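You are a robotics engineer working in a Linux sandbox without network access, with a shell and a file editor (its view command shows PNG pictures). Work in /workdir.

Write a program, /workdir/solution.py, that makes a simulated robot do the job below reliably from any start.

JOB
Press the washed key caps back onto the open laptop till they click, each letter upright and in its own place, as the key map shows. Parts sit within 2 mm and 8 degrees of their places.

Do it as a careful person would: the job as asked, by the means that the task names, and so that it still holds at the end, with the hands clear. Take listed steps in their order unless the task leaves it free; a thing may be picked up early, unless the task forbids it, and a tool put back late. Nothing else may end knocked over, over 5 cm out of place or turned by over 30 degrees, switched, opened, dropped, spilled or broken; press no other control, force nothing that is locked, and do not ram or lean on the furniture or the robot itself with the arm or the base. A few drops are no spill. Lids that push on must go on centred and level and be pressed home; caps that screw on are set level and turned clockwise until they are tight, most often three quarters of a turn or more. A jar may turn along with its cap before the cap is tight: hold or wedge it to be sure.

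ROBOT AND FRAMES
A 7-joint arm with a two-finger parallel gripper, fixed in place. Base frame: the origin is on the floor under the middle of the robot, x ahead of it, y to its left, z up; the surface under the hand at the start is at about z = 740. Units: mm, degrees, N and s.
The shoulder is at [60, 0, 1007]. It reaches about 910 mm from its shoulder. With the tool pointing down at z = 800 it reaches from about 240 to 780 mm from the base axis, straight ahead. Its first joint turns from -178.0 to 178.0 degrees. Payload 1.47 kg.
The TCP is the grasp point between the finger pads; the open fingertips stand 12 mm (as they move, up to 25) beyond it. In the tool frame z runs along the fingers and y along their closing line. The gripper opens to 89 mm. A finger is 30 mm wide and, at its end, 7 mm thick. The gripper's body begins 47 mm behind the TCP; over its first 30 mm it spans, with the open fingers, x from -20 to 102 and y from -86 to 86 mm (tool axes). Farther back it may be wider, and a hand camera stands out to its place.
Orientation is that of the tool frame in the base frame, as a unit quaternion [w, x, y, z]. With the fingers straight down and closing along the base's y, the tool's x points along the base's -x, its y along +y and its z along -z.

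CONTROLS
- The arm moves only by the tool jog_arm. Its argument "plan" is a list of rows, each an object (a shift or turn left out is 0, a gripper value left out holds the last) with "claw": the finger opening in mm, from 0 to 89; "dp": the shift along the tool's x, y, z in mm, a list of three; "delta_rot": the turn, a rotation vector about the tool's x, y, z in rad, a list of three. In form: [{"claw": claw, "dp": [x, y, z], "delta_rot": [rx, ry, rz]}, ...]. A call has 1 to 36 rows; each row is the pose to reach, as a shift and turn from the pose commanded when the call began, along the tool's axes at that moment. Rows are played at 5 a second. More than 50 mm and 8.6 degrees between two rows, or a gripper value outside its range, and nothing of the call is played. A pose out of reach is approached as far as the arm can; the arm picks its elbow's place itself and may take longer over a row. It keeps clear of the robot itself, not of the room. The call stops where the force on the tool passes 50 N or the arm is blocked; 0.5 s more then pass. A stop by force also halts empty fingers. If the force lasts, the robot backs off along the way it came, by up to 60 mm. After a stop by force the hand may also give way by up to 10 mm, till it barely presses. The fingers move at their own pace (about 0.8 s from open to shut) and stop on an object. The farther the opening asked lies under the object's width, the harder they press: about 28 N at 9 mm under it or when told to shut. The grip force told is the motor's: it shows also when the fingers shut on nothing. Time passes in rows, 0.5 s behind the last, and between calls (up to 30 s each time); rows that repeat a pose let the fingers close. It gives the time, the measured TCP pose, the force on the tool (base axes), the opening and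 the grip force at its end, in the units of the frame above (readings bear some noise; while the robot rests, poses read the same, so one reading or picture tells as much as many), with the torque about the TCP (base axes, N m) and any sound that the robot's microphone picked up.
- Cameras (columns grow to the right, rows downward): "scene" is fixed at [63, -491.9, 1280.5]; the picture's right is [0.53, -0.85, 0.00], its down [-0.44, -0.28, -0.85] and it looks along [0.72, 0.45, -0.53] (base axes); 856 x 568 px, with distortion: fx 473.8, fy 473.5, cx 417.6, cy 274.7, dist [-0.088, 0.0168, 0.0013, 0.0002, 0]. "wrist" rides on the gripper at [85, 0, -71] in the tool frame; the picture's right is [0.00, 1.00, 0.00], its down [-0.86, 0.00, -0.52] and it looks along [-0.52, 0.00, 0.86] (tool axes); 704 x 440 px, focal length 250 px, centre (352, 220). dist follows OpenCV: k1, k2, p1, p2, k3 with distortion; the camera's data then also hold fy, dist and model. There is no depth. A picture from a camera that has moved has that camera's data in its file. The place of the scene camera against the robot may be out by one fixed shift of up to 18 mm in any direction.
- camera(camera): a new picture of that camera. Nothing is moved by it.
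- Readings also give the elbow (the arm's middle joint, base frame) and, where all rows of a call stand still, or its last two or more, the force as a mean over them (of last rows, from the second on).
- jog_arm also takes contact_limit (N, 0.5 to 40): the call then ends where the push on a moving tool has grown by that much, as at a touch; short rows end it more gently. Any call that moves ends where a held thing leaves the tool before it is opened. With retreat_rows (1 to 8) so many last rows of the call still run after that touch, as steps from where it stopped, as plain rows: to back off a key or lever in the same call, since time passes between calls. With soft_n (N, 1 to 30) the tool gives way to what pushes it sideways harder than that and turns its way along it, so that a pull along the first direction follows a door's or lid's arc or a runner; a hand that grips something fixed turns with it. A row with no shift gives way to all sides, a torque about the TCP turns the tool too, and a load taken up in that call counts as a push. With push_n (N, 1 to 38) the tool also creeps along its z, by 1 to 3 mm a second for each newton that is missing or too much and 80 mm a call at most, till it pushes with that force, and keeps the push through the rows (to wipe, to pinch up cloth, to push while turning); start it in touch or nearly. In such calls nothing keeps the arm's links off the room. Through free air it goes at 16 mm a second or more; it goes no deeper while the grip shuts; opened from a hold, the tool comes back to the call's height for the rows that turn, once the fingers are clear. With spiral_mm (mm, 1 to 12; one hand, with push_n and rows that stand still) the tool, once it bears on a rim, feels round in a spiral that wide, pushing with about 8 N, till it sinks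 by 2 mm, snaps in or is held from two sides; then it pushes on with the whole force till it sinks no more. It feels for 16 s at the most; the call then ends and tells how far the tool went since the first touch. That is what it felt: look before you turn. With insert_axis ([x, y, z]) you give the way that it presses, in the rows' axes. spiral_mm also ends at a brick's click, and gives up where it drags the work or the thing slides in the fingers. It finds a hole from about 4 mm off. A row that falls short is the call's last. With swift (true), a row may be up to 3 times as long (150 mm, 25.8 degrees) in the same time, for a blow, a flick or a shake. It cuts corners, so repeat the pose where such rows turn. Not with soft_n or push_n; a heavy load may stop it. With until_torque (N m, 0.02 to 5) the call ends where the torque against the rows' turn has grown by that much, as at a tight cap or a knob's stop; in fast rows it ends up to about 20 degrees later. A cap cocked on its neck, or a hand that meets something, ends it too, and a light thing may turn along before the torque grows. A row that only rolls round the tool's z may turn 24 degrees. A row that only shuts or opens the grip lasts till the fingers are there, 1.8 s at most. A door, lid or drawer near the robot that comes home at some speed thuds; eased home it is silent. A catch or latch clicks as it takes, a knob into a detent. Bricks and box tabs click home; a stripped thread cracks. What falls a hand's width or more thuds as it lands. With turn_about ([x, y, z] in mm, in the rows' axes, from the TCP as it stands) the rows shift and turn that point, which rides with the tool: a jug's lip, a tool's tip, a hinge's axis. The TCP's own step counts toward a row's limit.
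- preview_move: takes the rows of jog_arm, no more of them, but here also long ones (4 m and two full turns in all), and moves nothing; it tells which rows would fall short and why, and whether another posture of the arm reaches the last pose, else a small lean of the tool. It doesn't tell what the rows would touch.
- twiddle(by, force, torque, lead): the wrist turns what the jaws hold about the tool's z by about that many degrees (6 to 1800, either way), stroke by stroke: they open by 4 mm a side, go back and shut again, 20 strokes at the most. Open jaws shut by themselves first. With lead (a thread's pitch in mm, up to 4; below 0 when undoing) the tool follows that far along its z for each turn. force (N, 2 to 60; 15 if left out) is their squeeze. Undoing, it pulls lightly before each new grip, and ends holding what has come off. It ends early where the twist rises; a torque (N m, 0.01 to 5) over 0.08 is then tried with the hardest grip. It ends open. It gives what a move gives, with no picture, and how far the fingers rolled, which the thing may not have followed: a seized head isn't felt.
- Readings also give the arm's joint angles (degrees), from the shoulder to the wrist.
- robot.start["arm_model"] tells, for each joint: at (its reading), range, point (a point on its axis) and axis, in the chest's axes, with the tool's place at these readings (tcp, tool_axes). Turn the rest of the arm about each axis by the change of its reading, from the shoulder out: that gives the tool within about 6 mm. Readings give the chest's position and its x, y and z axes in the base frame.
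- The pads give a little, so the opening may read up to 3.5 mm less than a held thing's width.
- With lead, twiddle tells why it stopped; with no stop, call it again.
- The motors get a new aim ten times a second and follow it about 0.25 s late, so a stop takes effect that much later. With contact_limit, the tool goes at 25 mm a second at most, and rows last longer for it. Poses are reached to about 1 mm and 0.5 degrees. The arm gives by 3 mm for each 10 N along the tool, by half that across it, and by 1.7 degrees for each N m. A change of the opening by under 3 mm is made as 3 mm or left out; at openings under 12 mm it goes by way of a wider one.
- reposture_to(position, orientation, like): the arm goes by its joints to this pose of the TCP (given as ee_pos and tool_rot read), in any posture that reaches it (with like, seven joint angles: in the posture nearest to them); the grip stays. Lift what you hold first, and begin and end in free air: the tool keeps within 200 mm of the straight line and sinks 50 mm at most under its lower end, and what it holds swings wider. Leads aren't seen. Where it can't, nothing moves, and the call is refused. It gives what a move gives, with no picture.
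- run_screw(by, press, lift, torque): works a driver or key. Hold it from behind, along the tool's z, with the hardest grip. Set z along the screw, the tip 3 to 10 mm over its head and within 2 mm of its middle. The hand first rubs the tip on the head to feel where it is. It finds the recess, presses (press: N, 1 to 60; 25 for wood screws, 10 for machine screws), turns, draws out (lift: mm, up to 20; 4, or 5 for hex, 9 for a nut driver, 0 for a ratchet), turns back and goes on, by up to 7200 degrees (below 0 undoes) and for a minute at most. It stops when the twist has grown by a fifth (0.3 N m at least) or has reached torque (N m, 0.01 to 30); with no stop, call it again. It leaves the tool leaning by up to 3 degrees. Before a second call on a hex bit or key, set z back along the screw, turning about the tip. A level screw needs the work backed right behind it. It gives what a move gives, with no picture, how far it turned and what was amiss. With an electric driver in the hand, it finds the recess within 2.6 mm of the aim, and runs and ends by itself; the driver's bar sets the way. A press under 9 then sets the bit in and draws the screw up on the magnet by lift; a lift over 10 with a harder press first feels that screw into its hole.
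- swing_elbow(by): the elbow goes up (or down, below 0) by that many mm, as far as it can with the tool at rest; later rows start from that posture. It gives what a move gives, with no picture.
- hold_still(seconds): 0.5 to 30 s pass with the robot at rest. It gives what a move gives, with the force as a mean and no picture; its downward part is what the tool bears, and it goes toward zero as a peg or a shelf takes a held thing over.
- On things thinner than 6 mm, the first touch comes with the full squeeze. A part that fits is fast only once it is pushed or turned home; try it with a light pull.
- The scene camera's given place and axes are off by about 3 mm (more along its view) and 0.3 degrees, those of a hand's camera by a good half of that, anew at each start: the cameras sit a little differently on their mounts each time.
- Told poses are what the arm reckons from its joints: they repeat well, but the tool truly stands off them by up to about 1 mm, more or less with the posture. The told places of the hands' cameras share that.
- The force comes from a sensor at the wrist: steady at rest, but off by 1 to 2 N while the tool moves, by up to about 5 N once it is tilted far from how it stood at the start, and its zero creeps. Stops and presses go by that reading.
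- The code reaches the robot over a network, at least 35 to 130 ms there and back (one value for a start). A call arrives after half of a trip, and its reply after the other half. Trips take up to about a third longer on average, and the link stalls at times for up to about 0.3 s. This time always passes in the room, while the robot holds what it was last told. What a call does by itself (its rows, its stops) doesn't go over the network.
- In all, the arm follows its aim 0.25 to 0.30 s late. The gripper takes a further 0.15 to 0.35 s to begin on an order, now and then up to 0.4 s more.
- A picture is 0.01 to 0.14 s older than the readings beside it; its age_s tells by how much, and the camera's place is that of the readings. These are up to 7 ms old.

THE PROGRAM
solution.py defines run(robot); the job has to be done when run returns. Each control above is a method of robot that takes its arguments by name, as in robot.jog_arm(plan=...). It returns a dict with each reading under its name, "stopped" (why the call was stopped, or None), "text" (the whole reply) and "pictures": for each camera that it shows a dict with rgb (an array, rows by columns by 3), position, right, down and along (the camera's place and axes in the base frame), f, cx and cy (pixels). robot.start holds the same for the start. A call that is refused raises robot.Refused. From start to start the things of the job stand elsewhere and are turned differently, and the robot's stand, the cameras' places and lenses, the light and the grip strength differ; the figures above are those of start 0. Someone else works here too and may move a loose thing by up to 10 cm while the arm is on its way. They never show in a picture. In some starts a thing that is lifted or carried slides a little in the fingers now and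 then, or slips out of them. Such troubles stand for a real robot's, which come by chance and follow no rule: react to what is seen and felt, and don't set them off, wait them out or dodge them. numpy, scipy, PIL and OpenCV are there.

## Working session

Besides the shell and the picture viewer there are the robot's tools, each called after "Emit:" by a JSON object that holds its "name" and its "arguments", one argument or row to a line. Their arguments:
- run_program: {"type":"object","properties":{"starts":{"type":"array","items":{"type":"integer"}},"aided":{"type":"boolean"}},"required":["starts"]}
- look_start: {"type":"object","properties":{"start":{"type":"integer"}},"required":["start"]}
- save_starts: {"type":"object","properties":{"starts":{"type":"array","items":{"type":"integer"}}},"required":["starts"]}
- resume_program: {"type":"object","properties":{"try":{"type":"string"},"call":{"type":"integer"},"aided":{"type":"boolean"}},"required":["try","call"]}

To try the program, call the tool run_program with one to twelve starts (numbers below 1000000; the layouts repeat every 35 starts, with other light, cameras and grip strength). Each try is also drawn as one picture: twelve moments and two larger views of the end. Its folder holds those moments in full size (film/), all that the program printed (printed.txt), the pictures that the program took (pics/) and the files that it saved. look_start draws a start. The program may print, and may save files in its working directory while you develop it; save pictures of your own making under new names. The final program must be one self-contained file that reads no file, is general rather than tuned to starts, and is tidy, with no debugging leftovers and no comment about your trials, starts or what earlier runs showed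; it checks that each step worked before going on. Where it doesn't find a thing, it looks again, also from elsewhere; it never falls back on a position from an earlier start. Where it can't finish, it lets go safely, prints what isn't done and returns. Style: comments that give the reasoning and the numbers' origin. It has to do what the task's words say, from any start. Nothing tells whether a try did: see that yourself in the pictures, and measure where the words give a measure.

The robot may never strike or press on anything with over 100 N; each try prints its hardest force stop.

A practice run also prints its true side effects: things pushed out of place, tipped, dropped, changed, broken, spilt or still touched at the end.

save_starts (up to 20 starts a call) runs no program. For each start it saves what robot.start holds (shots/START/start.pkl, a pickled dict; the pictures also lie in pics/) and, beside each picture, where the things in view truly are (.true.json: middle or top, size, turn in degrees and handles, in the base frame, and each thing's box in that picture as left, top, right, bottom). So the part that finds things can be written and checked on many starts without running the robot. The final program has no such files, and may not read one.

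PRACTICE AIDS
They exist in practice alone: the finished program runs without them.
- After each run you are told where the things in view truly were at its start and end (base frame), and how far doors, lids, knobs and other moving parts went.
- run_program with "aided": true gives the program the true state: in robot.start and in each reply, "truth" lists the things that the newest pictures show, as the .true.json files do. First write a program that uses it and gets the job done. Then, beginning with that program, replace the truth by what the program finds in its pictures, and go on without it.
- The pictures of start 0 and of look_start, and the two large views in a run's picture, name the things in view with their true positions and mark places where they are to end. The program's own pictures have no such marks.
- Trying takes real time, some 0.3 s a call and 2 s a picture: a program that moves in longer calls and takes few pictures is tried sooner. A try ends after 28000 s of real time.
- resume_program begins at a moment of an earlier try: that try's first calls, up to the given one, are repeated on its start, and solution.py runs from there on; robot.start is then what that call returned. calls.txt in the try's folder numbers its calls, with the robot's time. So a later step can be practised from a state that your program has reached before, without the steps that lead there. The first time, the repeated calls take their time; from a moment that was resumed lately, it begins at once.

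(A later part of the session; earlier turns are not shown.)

Emit:
{"name": "run_program", "arguments": {
  "starts": [112,113,114,115,116,117,118,119,120,121,122,123]
}}

```text
start 112: the program ran to its end; ended at 617 s after 477 calls; force stops 0; side effects: none; picture: runs/028_start112/film.png
truly, at the start (base frame, mm): key cap middle [679.0, 35.0, 757.0], turned -92.0 degrees; key cap middle [638.0, -2.0, 757.0], turned -92.0 degrees; key cap middle [678.0, -3.0, 757.0], turned -92.0 degrees; key cap middle [756.0, -44.0, 757.0], turned -2.0 degrees; key cap middle [758.0, -6.0, 757.0], turned -92.0 degrees; key cap middle [799.0, 30.0, 757.0], turned -92.0 degrees; key cap middle [759.0, 32.0, 757.0], turned -92.0 degrees; key cap middle [676.0, -41.0, 757.0], turned -92.0 degrees; key cap middle [718.0, -5.0, 757.0], turned -2.0 degrees; key cap middle [719.0, 33.0, 757.0], turned -92.0 degrees; key cap middle [636.0, -40.0, 757.0], turned -92.0 degrees; key cap middle [797.0, -8.0, 757.0], turned 178.0 degrees; key cap middle [639.0, 36.0, 757.0], turned -2.0 degrees; key cap middle [716.0, -43.0, 757.0], turned 178.0 degrees; key cap middle [796.0, -45.0, 757.0], turned -92.0 degrees; open laptop middle [651.0, -275.0, 814.0], turned -90.0 degrees
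truly, at the end (base frame, mm): key cap middle [632.0, -175.0, 760.0], turned -90.0 degrees; key cap middle [632.0, -194.0, 760.0], turned -90.0 degrees; key cap middle [632.0, -213.0, 760.0], turned -90.0 degrees; key cap middle [632.0, -232.0, 760.0], turned -90.0 degrees; key cap middle [632.0, -251.0, 760.0], turned -91.0 degrees; key cap middle [613.0, -180.0, 760.0], turned -91.0 degrees; key cap middle [613.0, -199.0, 760.0], turned -89.0 degrees; key cap middle [613.0, -218.0, 760.0], turned -90.0 degrees; key cap middle [613.0, -237.0, 760.0], turned -89.0 degrees; key cap middle [613.0, -256.0, 760.0], turned -90.0 degrees; key cap middle [594.0, -190.0, 760.0], turned -91.0 degrees; key cap middle [594.0, -209.0, 760.0], turned -89.0 degrees; key cap middle [594.0, -228.0, 760.0], turned -89.0 degrees; key cap middle [594.0, -247.0, 760.0], turned -89.0 degrees; key cap middle [594.0, -266.0, 760.0], turned -92.0 degrees; open laptop middle [651.0, -275.0, 814.0], turned -90.0 degrees
All caps have clicked into their places.

start 113: the program ran to its end; ended at 578 s after 474 calls; force stops 0; side effects: none; picture: runs/028_start113/film.png
truly, at the start (base frame, mm): key cap middle [705.0, 59.0, 757.0], turned -114.0 degrees; key cap middle [653.0, 40.0, 757.0], turned -114.0 degrees; key cap middle [690.0, 24.0, 757.0], turned -114.0 degrees; key cap middle [748.0, -43.0, 757.0], turned -24.0 degrees; key cap middle [763.0, -8.0, 757.0], turned -114.0 degrees; key cap middle [815.0, 11.0, 757.0], turned -114.0 degrees; key cap middle [779.0, 27.0, 757.0], turned -114.0 degrees; key cap middle [675.0, -11.0, 757.0], turned -114.0 degrees; key cap middle [727.0, 8.0, 757.0], turned -24.0 degrees; key cap middle [742.0, 43.0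, 757.0], turned -114.0 degrees; key cap middle [638.0, 5.0, 757.0], turned -114.0 degrees; key cap middle [800.0, -24.0, 757.0], turned 156.0 degrees; key cap middle [669.0, 75.0, 757.0], turned -24.0 degrees; key cap middle [711.0, -27.0, 757.0], turned 156.0 degrees; key cap middle [785.0, -59.0, 757.0], turned -114.0 degrees; open laptop middle [701.0, -275.0, 814.0], turned -90.0 degrees
truly, at the end (base frame, mm): key cap middle [682.0, -175.0, 760.0], turned -90.0 degrees; key cap middle [682.0, -194.0, 760.0], turned -88.0 degrees; key cap middle [682.0, -213.0, 760.0], turned -91.0 degrees; key cap middle [682.0, -232.0, 760.0], turned -90.0 degrees; key cap middle [682.0, -251.0, 760.0], turned -90.0 degrees; key cap middle [663.0, -180.0, 760.0], turned -90.0 degrees; key cap middle [663.0, -199.0, 760.0], turned -91.0 degrees; key cap middle [663.0, -218.0, 760.0], turned -90.0 degrees; key cap middle [663.0, -237.0, 760.0], turned -90.0 degrees; key cap middle [663.0, -256.0, 760.0], turned -88.0 degrees; key cap middle [644.0, -190.0, 760.0], turned -90.0 degrees; key cap middle [644.0, -209.0, 760.0], turned -89.0 degrees; key cap middle [644.0, -228.0, 760.0], turned -90.0 degrees; key cap middle [644.0, -247.0, 760.0], turned -90.0 degrees; key cap middle [644.0, -266.0, 760.0], turned -90.0 degrees; open laptop middle [701.0, -275.0, 814.0], turned -90.0 degrees
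All caps have clicked into their places.

start 114: the program ran to its end; ended at 597 s after 477 calls; force stops 0; side effects: none; picture: runs/028_start114/film.png
truly, at the start (base frame, mm): key cap middle [579.0, 149.0, 757.0], turned -96.0 degrees; key cap middle [535.0, 116.0, 757.0], turned -96.0 degrees; key cap middle [575.0, 111.0, 757.0], turned -96.0 degrees; key cap middle [650.0, 65.0, 757.0], turned -6.0 degrees; key cap middle [654.0, 102.0, 757.0], turned -96.0 degrees; key cap middle [698.0, 136.0, 757.0], turned -96.0 degrees; key cap middle [658.0, 140.0, 757.0], turned -96.0 degrees; key cap middle [571.0, 73.0, 757.0], turned -96.0 degrees; key cap middle [614.0, 107.0, 757.0], turned -6.0 degrees; key cap middle [619.0, 144.0, 757.0], turned -96.0 degrees; key cap middle [531.0, 78.0, 757.0], turned -96.0 degrees; key cap middle [694.0, 98.0, 757.0], turned 174.0 degrees; key cap middle [539.0, 153.0, 757.0], turned -6.0 degrees; key cap middle [610.0, 69.0, 757.0], turned 174.0 degrees; key cap middle [690.0, 60.0, 757.0], turned -96.0 degrees; white drying board middle [614.0, 107.0, 749.0], turned -96.0 degrees
truly, at the end (base frame, mm): key cap middle [582.0, -75.0, 760.0], turned -91.0 degrees; key cap middle [582.0, -94.0, 760.0], turned -90.0 degrees; key cap middle [582.0, -113.0, 760.0], turned -90.0 degrees; key cap middle [582.0, -132.0, 760.0], turned -91.0 degrees; key cap middle [582.0, -151.0, 760.0], turned -89.0 degrees; key cap middle [563.0, -80.0, 760.0], turned -90.0 degrees; key cap middle [563.0, -99.0, 760.0], turned -89.0 degrees; key cap middle [563.0, -118.0, 760.0], turned -90.0 degrees; key cap middle [563.0, -137.0, 760.0], turned -90.0 degrees; key cap middle [563.0, -156.0, 760.0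], turned -89.0 degrees; key cap middle [544.0, -90.0, 760.0], turned -90.0 degrees; key cap middle [544.0, -109.0, 760.0], turned -91.0 degrees; key cap middle [544.0, -128.0, 760.0], turned -89.0 degrees; key cap middle [544.0, -147.0, 760.0], turned -90.0 degrees; key cap middle [544.0, -166.0, 760.0], turned -90.0 degrees; open laptop middle [601.0, -175.0, 814.0], turned -90.0 degrees
All caps have clicked into their places.

start 115: the program ran to its end; ended at 577 s after 476 calls; force stops 0; side effects: none; picture: runs/028_start115/film.png
truly, at the start (base frame, mm): key cap middle [661.0, 115.0, 757.0], turned -93.0 degrees; key cap middle [619.0, 79.0, 757.0], turned -93.0 degrees; key cap middle [658.0, 77.0, 757.0], turned -93.0 degrees; key cap middle [736.0, 35.0, 757.0], turned -3.0 degrees; key cap middle [738.0, 72.0, 757.0], turned -93.0 degrees; key cap middle [780.0, 108.0, 757.0], turned -93.0 degrees; key cap middle [740.0, 110.0, 757.0], turned -93.0 degrees; key cap middle [656.0, 39.0, 757.0], turned -93.0 degrees; key cap middle [698.0, 75.0, 757.0], turned -3.0 degrees; key cap middle [701.0, 113.0, 757.0], turned -93.0 degrees; key cap middle [616.0, 41.0, 757.0], turned -93.0 degrees; key cap middle [778.0, 70.0, 757.0], turned 177.0 degrees; key cap middle [621.0, 117.0, 757.0], turned -3.0 degrees; key cap middle [696.0, 37.0, 757.0], turned 177.0 degrees; key cap middle [776.0, 32.0, 757.0], turned -93.0 degrees; open laptop middle [701.0, -225.0, 814.0], turned -90.0 degrees
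truly, at the end (base frame, mm): key cap middle [682.0, -125.0, 760.0], turned -89.0 degrees; key cap middle [682.0, -144.0, 760.0], turned -90.0 degrees; key cap middle [682.0, -163.0, 760.0], turned -90.0 degrees; key cap middle [682.0, -182.0, 760.0], turned -90.0 degrees; key cap middle [682.0, -201.0, 760.0], turned -90.0 degrees; key cap middle [663.0, -130.0, 760.0], turned -91.0 degrees; key cap middle [663.0, -149.0, 760.0], turned -90.0 degrees; key cap middle [663.0, -168.0, 760.0], turned -89.0 degrees; key cap middle [663.0, -187.0, 760.0], turned -90.0 degrees; key cap middle [663.0, -206.0, 760.0], turned -89.0 degrees; key cap middle [644.0, -140.0, 760.0], turned -89.0 degrees; key cap middle [644.0, -159.0, 760.0], turned -91.0 degrees; key cap middle [644.0, -178.0, 760.0], turned -91.0 degrees; key cap middle [644.0, -197.0, 760.0], turned -90.0 degrees; key cap middle [644.0, -216.0, 760.0], turned -90.0 degrees; open laptop middle [701.0, -225.0, 814.0], turned -90.0 degrees
All caps have clicked into their places.

start 116: the program ran to its end; ended at 599 s after 473 calls; force stops 0; side effects: none; picture: runs/028_start116/film.png
truly, at the start (base frame, mm): key cap middle [650.0, 98.0, 757.0], turned -110.0 degrees; key cap middle [600.0, 76.0, 757.0], turned -110.0 degrees; key cap middle [637.0, 63.0, 757.0], turned -110.0 degrees; key cap middle [700.0, 0.0, 757.0], turned -20.0 degrees; key cap middle [713.0, 35.0, 757.0], turned -110.0 degrees; key cap middle [763.0, 57.0, 757.0], turned -110.0 degrees; key cap middle [726.0, 71.0, 757.0], turned -110.0 degrees; key cap middle [624.0, 27.0, 757.0], turned -110.0 degrees; key cap middle [675.0, 49.0, 757.0], turned -20.0 degrees; key cap middle [688.0, 85.0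, 757.0], turned -110.0 degrees; key cap middle [587.0, 41.0, 757.0], turned -110.0 degrees; key cap middle [750.0, 22.0, 757.0], turned 160.0 degrees; key cap middle [613.0, 112.0, 757.0], turned -20.0 degrees; key cap middle [662.0, 13.0, 757.0], turned 160.0 degrees; key cap middle [737.0, -14.0, 757.0], turned -110.0 degrees; open laptop middle [651.0, -225.0, 814.0], turned -90.0 degrees
truly, at the end (base frame, mm): key cap middle [632.0, -125.0, 760.0], turned -89.0 degrees; key cap middle [632.0, -144.0, 760.0], turned -90.0 degrees; key cap middle [632.0, -163.0, 760.0], turned -90.0 degrees; key cap middle [632.0, -182.0, 760.0], turned -89.0 degrees; key cap middle [632.0, -201.0, 760.0], turned -90.0 degrees; key cap middle [613.0, -130.0, 760.0], turned -91.0 degrees; key cap middle [613.0, -149.0, 760.0], turned -88.0 degrees; key cap middle [613.0, -168.0, 760.0], turned -90.0 degrees; key cap middle [613.0, -187.0, 760.0], turned -93.0 degrees; key cap middle [613.0, -206.0, 760.0], turned -90.0 degrees; key cap middle [594.0, -140.0, 760.0], turned -89.0 degrees; key cap middle [594.0, -159.0, 760.0], turned -90.0 degrees; key cap middle [594.0, -178.0, 760.0], turned -92.0 degrees; key cap middle [594.0, -197.0, 760.0], turned -89.0 degrees; key cap middle [594.0, -216.0, 760.0], turned -90.0 degrees; open laptop middle [651.0, -225.0, 814.0], turned -90.0 degrees
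All caps have clicked into their places.

start 117: the program ran to its end; ended at 587 s after 475 calls; force stops 0; side effects: none; picture: runs/028_start117/film.png
truly, at the start (base frame, mm): key cap middle [654.0, 25.0, 757.0], turned -102.0 degrees; key cap middle [607.0, -4.0, 757.0], turned -102.0 degrees; key cap middle [646.0, -13.0, 757.0], turned -102.0 degrees; key cap middle [716.0, -67.0, 757.0], turned -12.0 degrees; key cap middle [724.0, -29.0, 757.0], turned -102.0 degrees; key cap middle [772.0, -1.0, 757.0], turned -102.0 degrees; key cap middle [732.0, 8.0, 757.0], turned -102.0 degrees; key cap middle [638.0, -50.0, 757.0], turned -102.0 degrees; key cap middle [685.0, -21.0, 757.0], turned -12.0 degrees; key cap middle [693.0, 16.0, 757.0], turned -102.0 degrees; key cap middle [599.0, -41.0, 757.0], turned -102.0 degrees; key cap middle [764.0, -38.0, 757.0], turned 168.0 degrees; key cap middle [615.0, 33.0, 757.0], turned -12.0 degrees; key cap middle [677.0, -58.0, 757.0], turned 168.0 degrees; key cap middle [756.0, -75.0, 757.0], turned -102.0 degrees; white drying board middle [685.0, -21.0, 749.0], turned -102.0 degrees
truly, at the end (base frame, mm): key cap middle [732.0, -175.0, 760.0], turned -87.0 degrees; key cap middle [732.0, -194.0, 760.0], turned -90.0 degrees; key cap middle [732.0, -213.0, 760.0], turned -92.0 degrees; key cap middle [732.0, -232.0, 760.0], turned -90.0 degrees; key cap middle [732.0, -251.0, 760.0], turned -91.0 degrees; key cap middle [713.0, -180.0, 760.0], turned -91.0 degrees; key cap middle [713.0, -199.0, 760.0], turned -89.0 degrees; key cap middle [713.0, -218.0, 760.0], turned -91.0 degrees; key cap middle [713.0, -237.0, 760.0], turned -90.0 degrees; key cap middle [713.0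, -256.0, 760.0], turned -90.0 degrees; key cap middle [694.0, -190.0, 760.0], turned -90.0 degrees; key cap middle [694.0, -209.0, 760.0], turned -92.0 degrees; key cap middle [694.0, -228.0, 760.0], turned -90.0 degrees; key cap middle [694.0, -247.0, 760.0], turned -90.0 degrees; key cap middle [694.0, -266.0, 760.0], turned -91.0 degrees; open laptop middle [751.0, -275.0, 814.0], turned -90.0 degrees
All caps have clicked into their places.

start 118: the program ran to its end; ended at 575 s after 474 calls; force stops 0; side effects: none; picture: runs/028_start118/film.png
truly, at the start (base frame, mm): key cap middle [461.0, -32.0, 757.0], turned -81.0 degrees; key cap middle [428.0, -76.0, 757.0], turned -81.0 degrees; key cap middle [467.0, -70.0, 757.0], turned -81.0 degrees; key cap middle [552.0, -94.0, 757.0], turned 9.0 degrees; key cap middle [546.0, -57.0, 757.0], turned -81.0 degrees; key cap middle [579.0, -13.0, 757.0], turned -81.0 degrees; key cap middle [540.0, -19.0, 757.0], turned -81.0 degrees; key cap middle [473.0, -107.0, 757.0], turned -81.0 degrees; key cap middle [507.0, -63.0, 757.0], turned 9.0 degrees; key cap middle [500.0, -26.0, 757.0], turned -81.0 degrees; key cap middle [434.0, -114.0, 757.0], turned -81.0 degrees; key cap middle [586.0, -50.0, 757.0], turned -171.0 degrees; key cap middle [422.0, -39.0, 757.0], turned 9.0 degrees; key cap middle [513.0, -101.0, 757.0], turned -171.0 degrees; key cap middle [592.0, -88.0, 757.0], turned -81.0 degrees; white drying board middle [507.0, -63.0, 749.0], turned -81.0 degrees
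truly, at the end (base frame, mm): key cap middle [582.0, -225.0, 760.0], turned -91.0 degrees; key cap middle [582.0, -244.0, 760.0], turned -90.0 degrees; key cap middle [582.0, -263.0, 760.0], turned -90.0 degrees; key cap middle [582.0, -282.0, 760.0], turned -90.0 degrees; key cap middle [582.0, -301.0, 760.0], turned -91.0 degrees; key cap middle [563.0, -230.0, 760.0], turned -90.0 degrees; key cap middle [563.0, -249.0, 760.0], turned -92.0 degrees; key cap middle [563.0, -268.0, 760.0], turned -91.0 degrees; key cap middle [563.0, -287.0, 760.0], turned -91.0 degrees; key cap middle [563.0, -306.0, 760.0], turned -90.0 degrees; key cap middle [544.0, -240.0, 760.0], turned -90.0 degrees; key cap middle [544.0, -259.0, 760.0], turned -90.0 degrees; key cap middle [544.0, -278.0, 760.0], turned -93.0 degrees; key cap middle [544.0, -297.0, 760.0], turned -90.0 degrees; key cap middle [544.0, -316.0, 760.0], turned -88.0 degrees; open laptop middle [601.0, -325.0, 814.0], turned -90.0 degrees
All caps have clicked into their places.

start 119: the program ran to its end; ended at 563 s after 472 calls; force stops 0; side effects: none; picture: runs/028_start119/film.png
truly, at the start (base frame, mm): key cap middle [623.0, 40.0, 757.0], turned -105.0 degrees; key cap middle [574.0, 14.0, 757.0], turned -105.0 degrees; key cap middle [613.0, 3.0, 757.0], turned -105.0 degrees; key cap middle [680.0, -54.0, 757.0], turned -15.0 degrees; key cap middle [690.0, -18.0, 757.0], turned -105.0 degrees; key cap middle [739.0, 8.0, 757.0], turned -105.0 degrees; key cap middle [700.0, 19.0, 757.0], turned -105.0 degrees; key cap middle [603.0, -33.0, 757.0], turned -105.0 degrees; key cap middle [652.0, -7.0, 757.0], turned -15.0 degrees; key cap middle [662.0, 29.0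, 757.0], turned -105.0 degrees; key cap middle [564.0, -23.0, 757.0], turned -105.0 degrees; key cap middle [729.0, -28.0, 757.0], turned 165.0 degrees; key cap middle [584.0, 51.0, 757.0], turned -15.0 degrees; key cap middle [642.0, -44.0, 757.0], turned 165.0 degrees; key cap middle [719.0, -65.0, 757.0], turned -105.0 degrees; kit tray middle [605.0, 260.0, 757.0], turned -90.0 degrees
truly, at the end (base frame, mm): key cap middle [632.0, -175.0, 760.0], turned -88.0 degrees; key cap middle [632.0, -194.0, 760.0], turned -90.0 degrees; key cap middle [632.0, -213.0, 760.0], turned -90.0 degrees; key cap middle [632.0, -232.0, 760.0], turned -89.0 degrees; key cap middle [632.0, -251.0, 760.0], turned -91.0 degrees; key cap middle [613.0, -180.0, 760.0], turned -89.0 degrees; key cap middle [613.0, -199.0, 760.0], turned -89.0 degrees; key cap middle [613.0, -218.0, 760.0], turned -91.0 degrees; key cap middle [613.0, -237.0, 760.0], turned -90.0 degrees; key cap middle [613.0, -256.0, 760.0], turned -92.0 degrees; key cap middle [594.0, -190.0, 760.0], turned -91.0 degrees; key cap middle [594.0, -209.0, 760.0], turned -90.0 degrees; key cap middle [594.0, -228.0, 760.0], turned -90.0 degrees; key cap middle [594.0, -247.0, 760.0], turned -91.0 degrees; key cap middle [594.0, -266.0, 760.0], turned -90.0 degrees; open laptop middle [651.0, -275.0, 814.0], turned -90.0 degrees
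All caps have clicked into their places.

start 120: the program ran to its end; ended at 580 s after 470 calls; force stops 0; side effects: none; picture: runs/028_start120/film.png
truly, at the start (base frame, mm): key cap middle [518.0, 142.0, 757.0], turned -107.0 degrees; key cap middle [469.0, 117.0, 757.0], turned -107.0 degrees; key cap middle [508.0, 106.0, 757.0], turned -107.0 degrees; key cap middle [573.0, 46.0, 757.0], turned -17.0 degrees; key cap middle [584.0, 83.0, 757.0], turned -107.0 degrees; key cap middle [633.0, 108.0, 757.0], turned -107.0 degrees; key cap middle [595.0, 119.0, 757.0], turned -107.0 degrees; key cap middle [497.0, 69.0, 757.0], turned -107.0 degrees; key cap middle [546.0, 94.0, 757.0], turned -17.0 degrees; key cap middle [557.0, 131.0, 757.0], turned -107.0 degrees; key cap middle [458.0, 81.0, 757.0], turned -107.0 degrees; key cap middle [623.0, 72.0, 757.0], turned 163.0 degrees; key cap middle [480.0, 153.0, 757.0], turned -17.0 degrees; key cap middle [535.0, 58.0, 757.0], turned 163.0 degrees; key cap middle [612.0, 35.0, 757.0], turned -107.0 degrees; white drying board middle [546.0, 94.0, 749.0], turned -107.0 degrees
truly, at the end (base frame, mm): key cap middle [632.0, -75.0, 760.0], turned -89.0 degrees; key cap middle [632.0, -94.0, 760.0], turned -91.0 degrees; key cap middle [632.0, -113.0, 760.0], turned -89.0 degrees; key cap middle [632.0, -132.0, 760.0], turned -90.0 degrees; key cap middle [632.0, -151.0, 760.0], turned -89.0 degrees; key cap middle [613.0, -80.0, 760.0], turned -91.0 degrees; key cap middle [613.0, -99.0, 760.0], turned -90.0 degrees; key cap middle [613.0, -118.0, 760.0], turned -90.0 degrees; key cap middle [613.0, -137.0, 760.0], turned -90.0 degrees; key cap middle [613.0, -156.0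, 760.0], turned -90.0 degrees; key cap middle [594.0, -90.0, 760.0], turned -93.0 degrees; key cap middle [594.0, -109.0, 760.0], turned -89.0 degrees; key cap middle [594.0, -128.0, 760.0], turned -90.0 degrees; key cap middle [594.0, -147.0, 760.0], turned -90.0 degrees; key cap middle [594.0, -166.0, 760.0], turned -89.0 degrees; open laptop middle [651.0, -175.0, 814.0], turned -90.0 degrees
All caps have clicked into their places.

start 121: the program ran to its end; ended at 583 s after 478 calls; force stops 0; side effects: none; picture: runs/028_start121/film.png
truly, at the start (base frame, mm): key cap middle [641.0, 134.0, 757.0], turned -82.0 degrees; key cap middle [607.0, 91.0, 757.0], turned -82.0 degrees; key cap middle [646.0, 96.0, 757.0], turned -82.0 degrees; key cap middle [731.0, 70.0, 757.0], turned 8.0 degrees; key cap middle [726.0, 107.0, 757.0], turned -82.0 degrees; key cap middle [760.0, 150.0, 757.0], turned -82.0 degrees; key cap middle [721.0, 145.0, 757.0], turned -82.0 degrees; key cap middle [652.0, 59.0, 757.0], turned -82.0 degrees; key cap middle [686.0, 102.0, 757.0], turned 8.0 degrees; key cap middle [681.0, 139.0, 757.0], turned -82.0 degrees; key cap middle [612.0, 53.0, 757.0], turned -82.0 degrees; key cap middle [765.0, 113.0, 757.0], turned -172.0 degrees; key cap middle [602.0, 129.0, 757.0], turned 8.0 degrees; key cap middle [691.0, 64.0, 757.0], turned -172.0 degrees; key cap middle [770.0, 75.0, 757.0], turned -82.0 degrees; white drying board middle [686.0, 102.0, 749.0], turned -82.0 degrees
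truly, at the end (base frame, mm): key cap middle [732.0, -75.0, 760.0], turned -90.0 degrees; key cap middle [732.0, -94.0, 760.0], turned -90.0 degrees; key cap middle [732.0, -113.0, 760.0], turned -90.0 degrees; key cap middle [732.0, -132.0, 760.0], turned -90.0 degrees; key cap middle [732.0, -151.0, 760.0], turned -89.0 degrees; key cap middle [713.0, -80.0, 760.0], turned -89.0 degrees; key cap middle [713.0, -99.0, 760.0], turned -89.0 degrees; key cap middle [713.0, -118.0, 760.0], turned -90.0 degrees; key cap middle [713.0, -137.0, 760.0], turned -89.0 degrees; key cap middle [713.0, -156.0, 760.0], turned -90.0 degrees; key cap middle [694.0, -90.0, 760.0], turned -90.0 degrees; key cap middle [694.0, -109.0, 760.0], turned -90.0 degrees; key cap middle [694.0, -128.0, 760.0], turned -91.0 degrees; key cap middle [694.0, -147.0, 760.0], turned -89.0 degrees; key cap middle [694.0, -166.0, 760.0], turned -91.0 degrees; open laptop middle [751.0, -175.0, 814.0], turned -90.0 degrees
All caps have clicked into their places.

start 122: the program ran to its end; ended at 580 s after 473 calls; force stops 0; side effects: none; picture: runs/028_start122/film.png
truly, at the start (base frame, mm): key cap middle [634.0, 48.0, 757.0], turned -86.0 degrees; key cap middle [597.0, 8.0, 757.0], turned -86.0 degrees; key cap middle [637.0, 11.0, 757.0], turned -86.0 degrees; key cap middle [720.0, -21.0, 757.0], turned 4.0 degrees; key cap middle [717.0, 17.0, 757.0], turned -86.0 degrees; key cap middle [754.0, 58.0, 757.0], turned -86.0 degrees; key cap middle [714.0, 55.0, 757.0], turned -86.0 degrees; key cap middle [640.0, -27.0, 757.0], turned -86.0 degrees; key cap middle [677.0, 14.0, 757.0], turned 4.0 degrees; key cap middle [674.0, 52.0, 757.0], turned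 -86.0 degrees; key cap middle [600.0, -30.0, 757.0], turned -86.0 degrees; key cap middle [757.0, 20.0, 757.0], turned -176.0 degrees; key cap middle [594.0, 45.0, 757.0], turned 4.0 degrees; key cap middle [680.0, -24.0, 757.0], turned -176.0 degrees; key cap middle [760.0, -18.0, 757.0], turned -86.0 degrees
truly, at the end (base frame, mm): key cap middle [732.0, -175.0, 760.0], turned -89.0 degrees; key cap middle [732.0, -194.0, 760.0], turned -91.0 degrees; key cap middle [732.0, -213.0, 760.0], turned -92.0 degrees; key cap middle [732.0, -232.0, 760.0], turned -90.0 degrees; key cap middle [732.0, -251.0, 760.0], turned -90.0 degrees; key cap middle [713.0, -180.0, 760.0], turned -90.0 degrees; key cap middle [713.0, -199.0, 760.0], turned -90.0 degrees; key cap middle [713.0, -218.0, 760.0], turned -92.0 degrees; key cap middle [713.0, -237.0, 760.0], turned -91.0 degrees; key cap middle [713.0, -256.0, 760.0], turned -90.0 degrees; key cap middle [694.0, -190.0, 760.0], turned -90.0 degrees; key cap middle [694.0, -209.0, 760.0], turned -88.0 degrees; key cap middle [694.0, -228.0, 760.0], turned -89.0 degrees; key cap middle [694.0, -247.0, 760.0], turned -91.0 degrees; key cap middle [694.0, -266.0, 760.0], turned -89.0 degrees; open laptop middle [751.0, -275.0, 814.0], turned -90.0 degrees
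All caps have clicked into their places.

start 123: the program ran to its end; ended at 579 s after 482 calls; force stops 0; side effects: none; picture: runs/028_start123/film.png
truly, at the start (base frame, mm): key cap middle [618.0, 32.0, 757.0], turned -83.0 degrees; key cap middle [583.0, -11.0, 757.0], turned -83.0 degrees; key cap middle [622.0, -6.0, 757.0], turned -83.0 degrees; key cap middle [706.0, -34.0, 757.0], turned 7.0 degrees; key cap middle [702.0, 4.0, 757.0], turned -83.0 degrees; key cap middle [737.0, 46.0, 757.0], turned -83.0 degrees; key cap middle [697.0, 41.0, 757.0], turned -83.0 degrees; key cap middle [627.0, -44.0, 757.0], turned -83.0 degrees; key cap middle [662.0, -1.0, 757.0], turned 7.0 degrees; key cap middle [658.0, 36.0, 757.0], turned -83.0 degrees; key cap middle [587.0, -49.0, 757.0], turned -83.0 degrees; key cap middle [741.0, 8.0, 757.0], turned -173.0 degrees; key cap middle [578.0, 27.0, 757.0], turned 7.0 degrees; key cap middle [667.0, -39.0, 757.0], turned -173.0 degrees; key cap middle [746.0, -29.0, 757.0], turned -83.0 degrees; kit tray middle [605.0, 260.0, 757.0], turned -90.0 degrees
truly, at the end (base frame, mm): key cap middle [632.0, -175.0, 760.0], turned -88.0 degrees; key cap middle [632.0, -194.0, 760.0], turned -92.0 degrees; key cap middle [632.0, -213.0, 760.0], turned -88.0 degrees; key cap middle [632.0, -232.0, 760.0], turned -90.0 degrees; key cap middle [632.0, -251.0, 760.0], turned -92.0 degrees; key cap middle [613.0, -180.0, 760.0], turned -90.0 degrees; key cap middle [613.0, -199.0, 760.0], turned -92.0 degrees; key cap middle [613.0, -218.0, 760.0], turned -91.0 degrees; key cap middle [613.0, -237.0, 760.0], turned -89.0 degrees; key cap middle [613.0, -256.0, 760.0], turned -90.0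 degrees; key cap middle [594.0, -190.0, 760.0], turned -90.0 degrees; key cap middle [594.0, -209.0, 760.0], turned -89.0 degrees; key cap middle [594.0, -228.0, 760.0], turned -91.0 degrees; key cap middle [594.0, -247.0, 760.0], turned -89.0 degrees; key cap middle [594.0, -266.0, 760.0], turned -88.0 degrees; open laptop middle [651.0, -275.0, 814.0], turned -90.0 degrees
All caps have clicked into their places.
```

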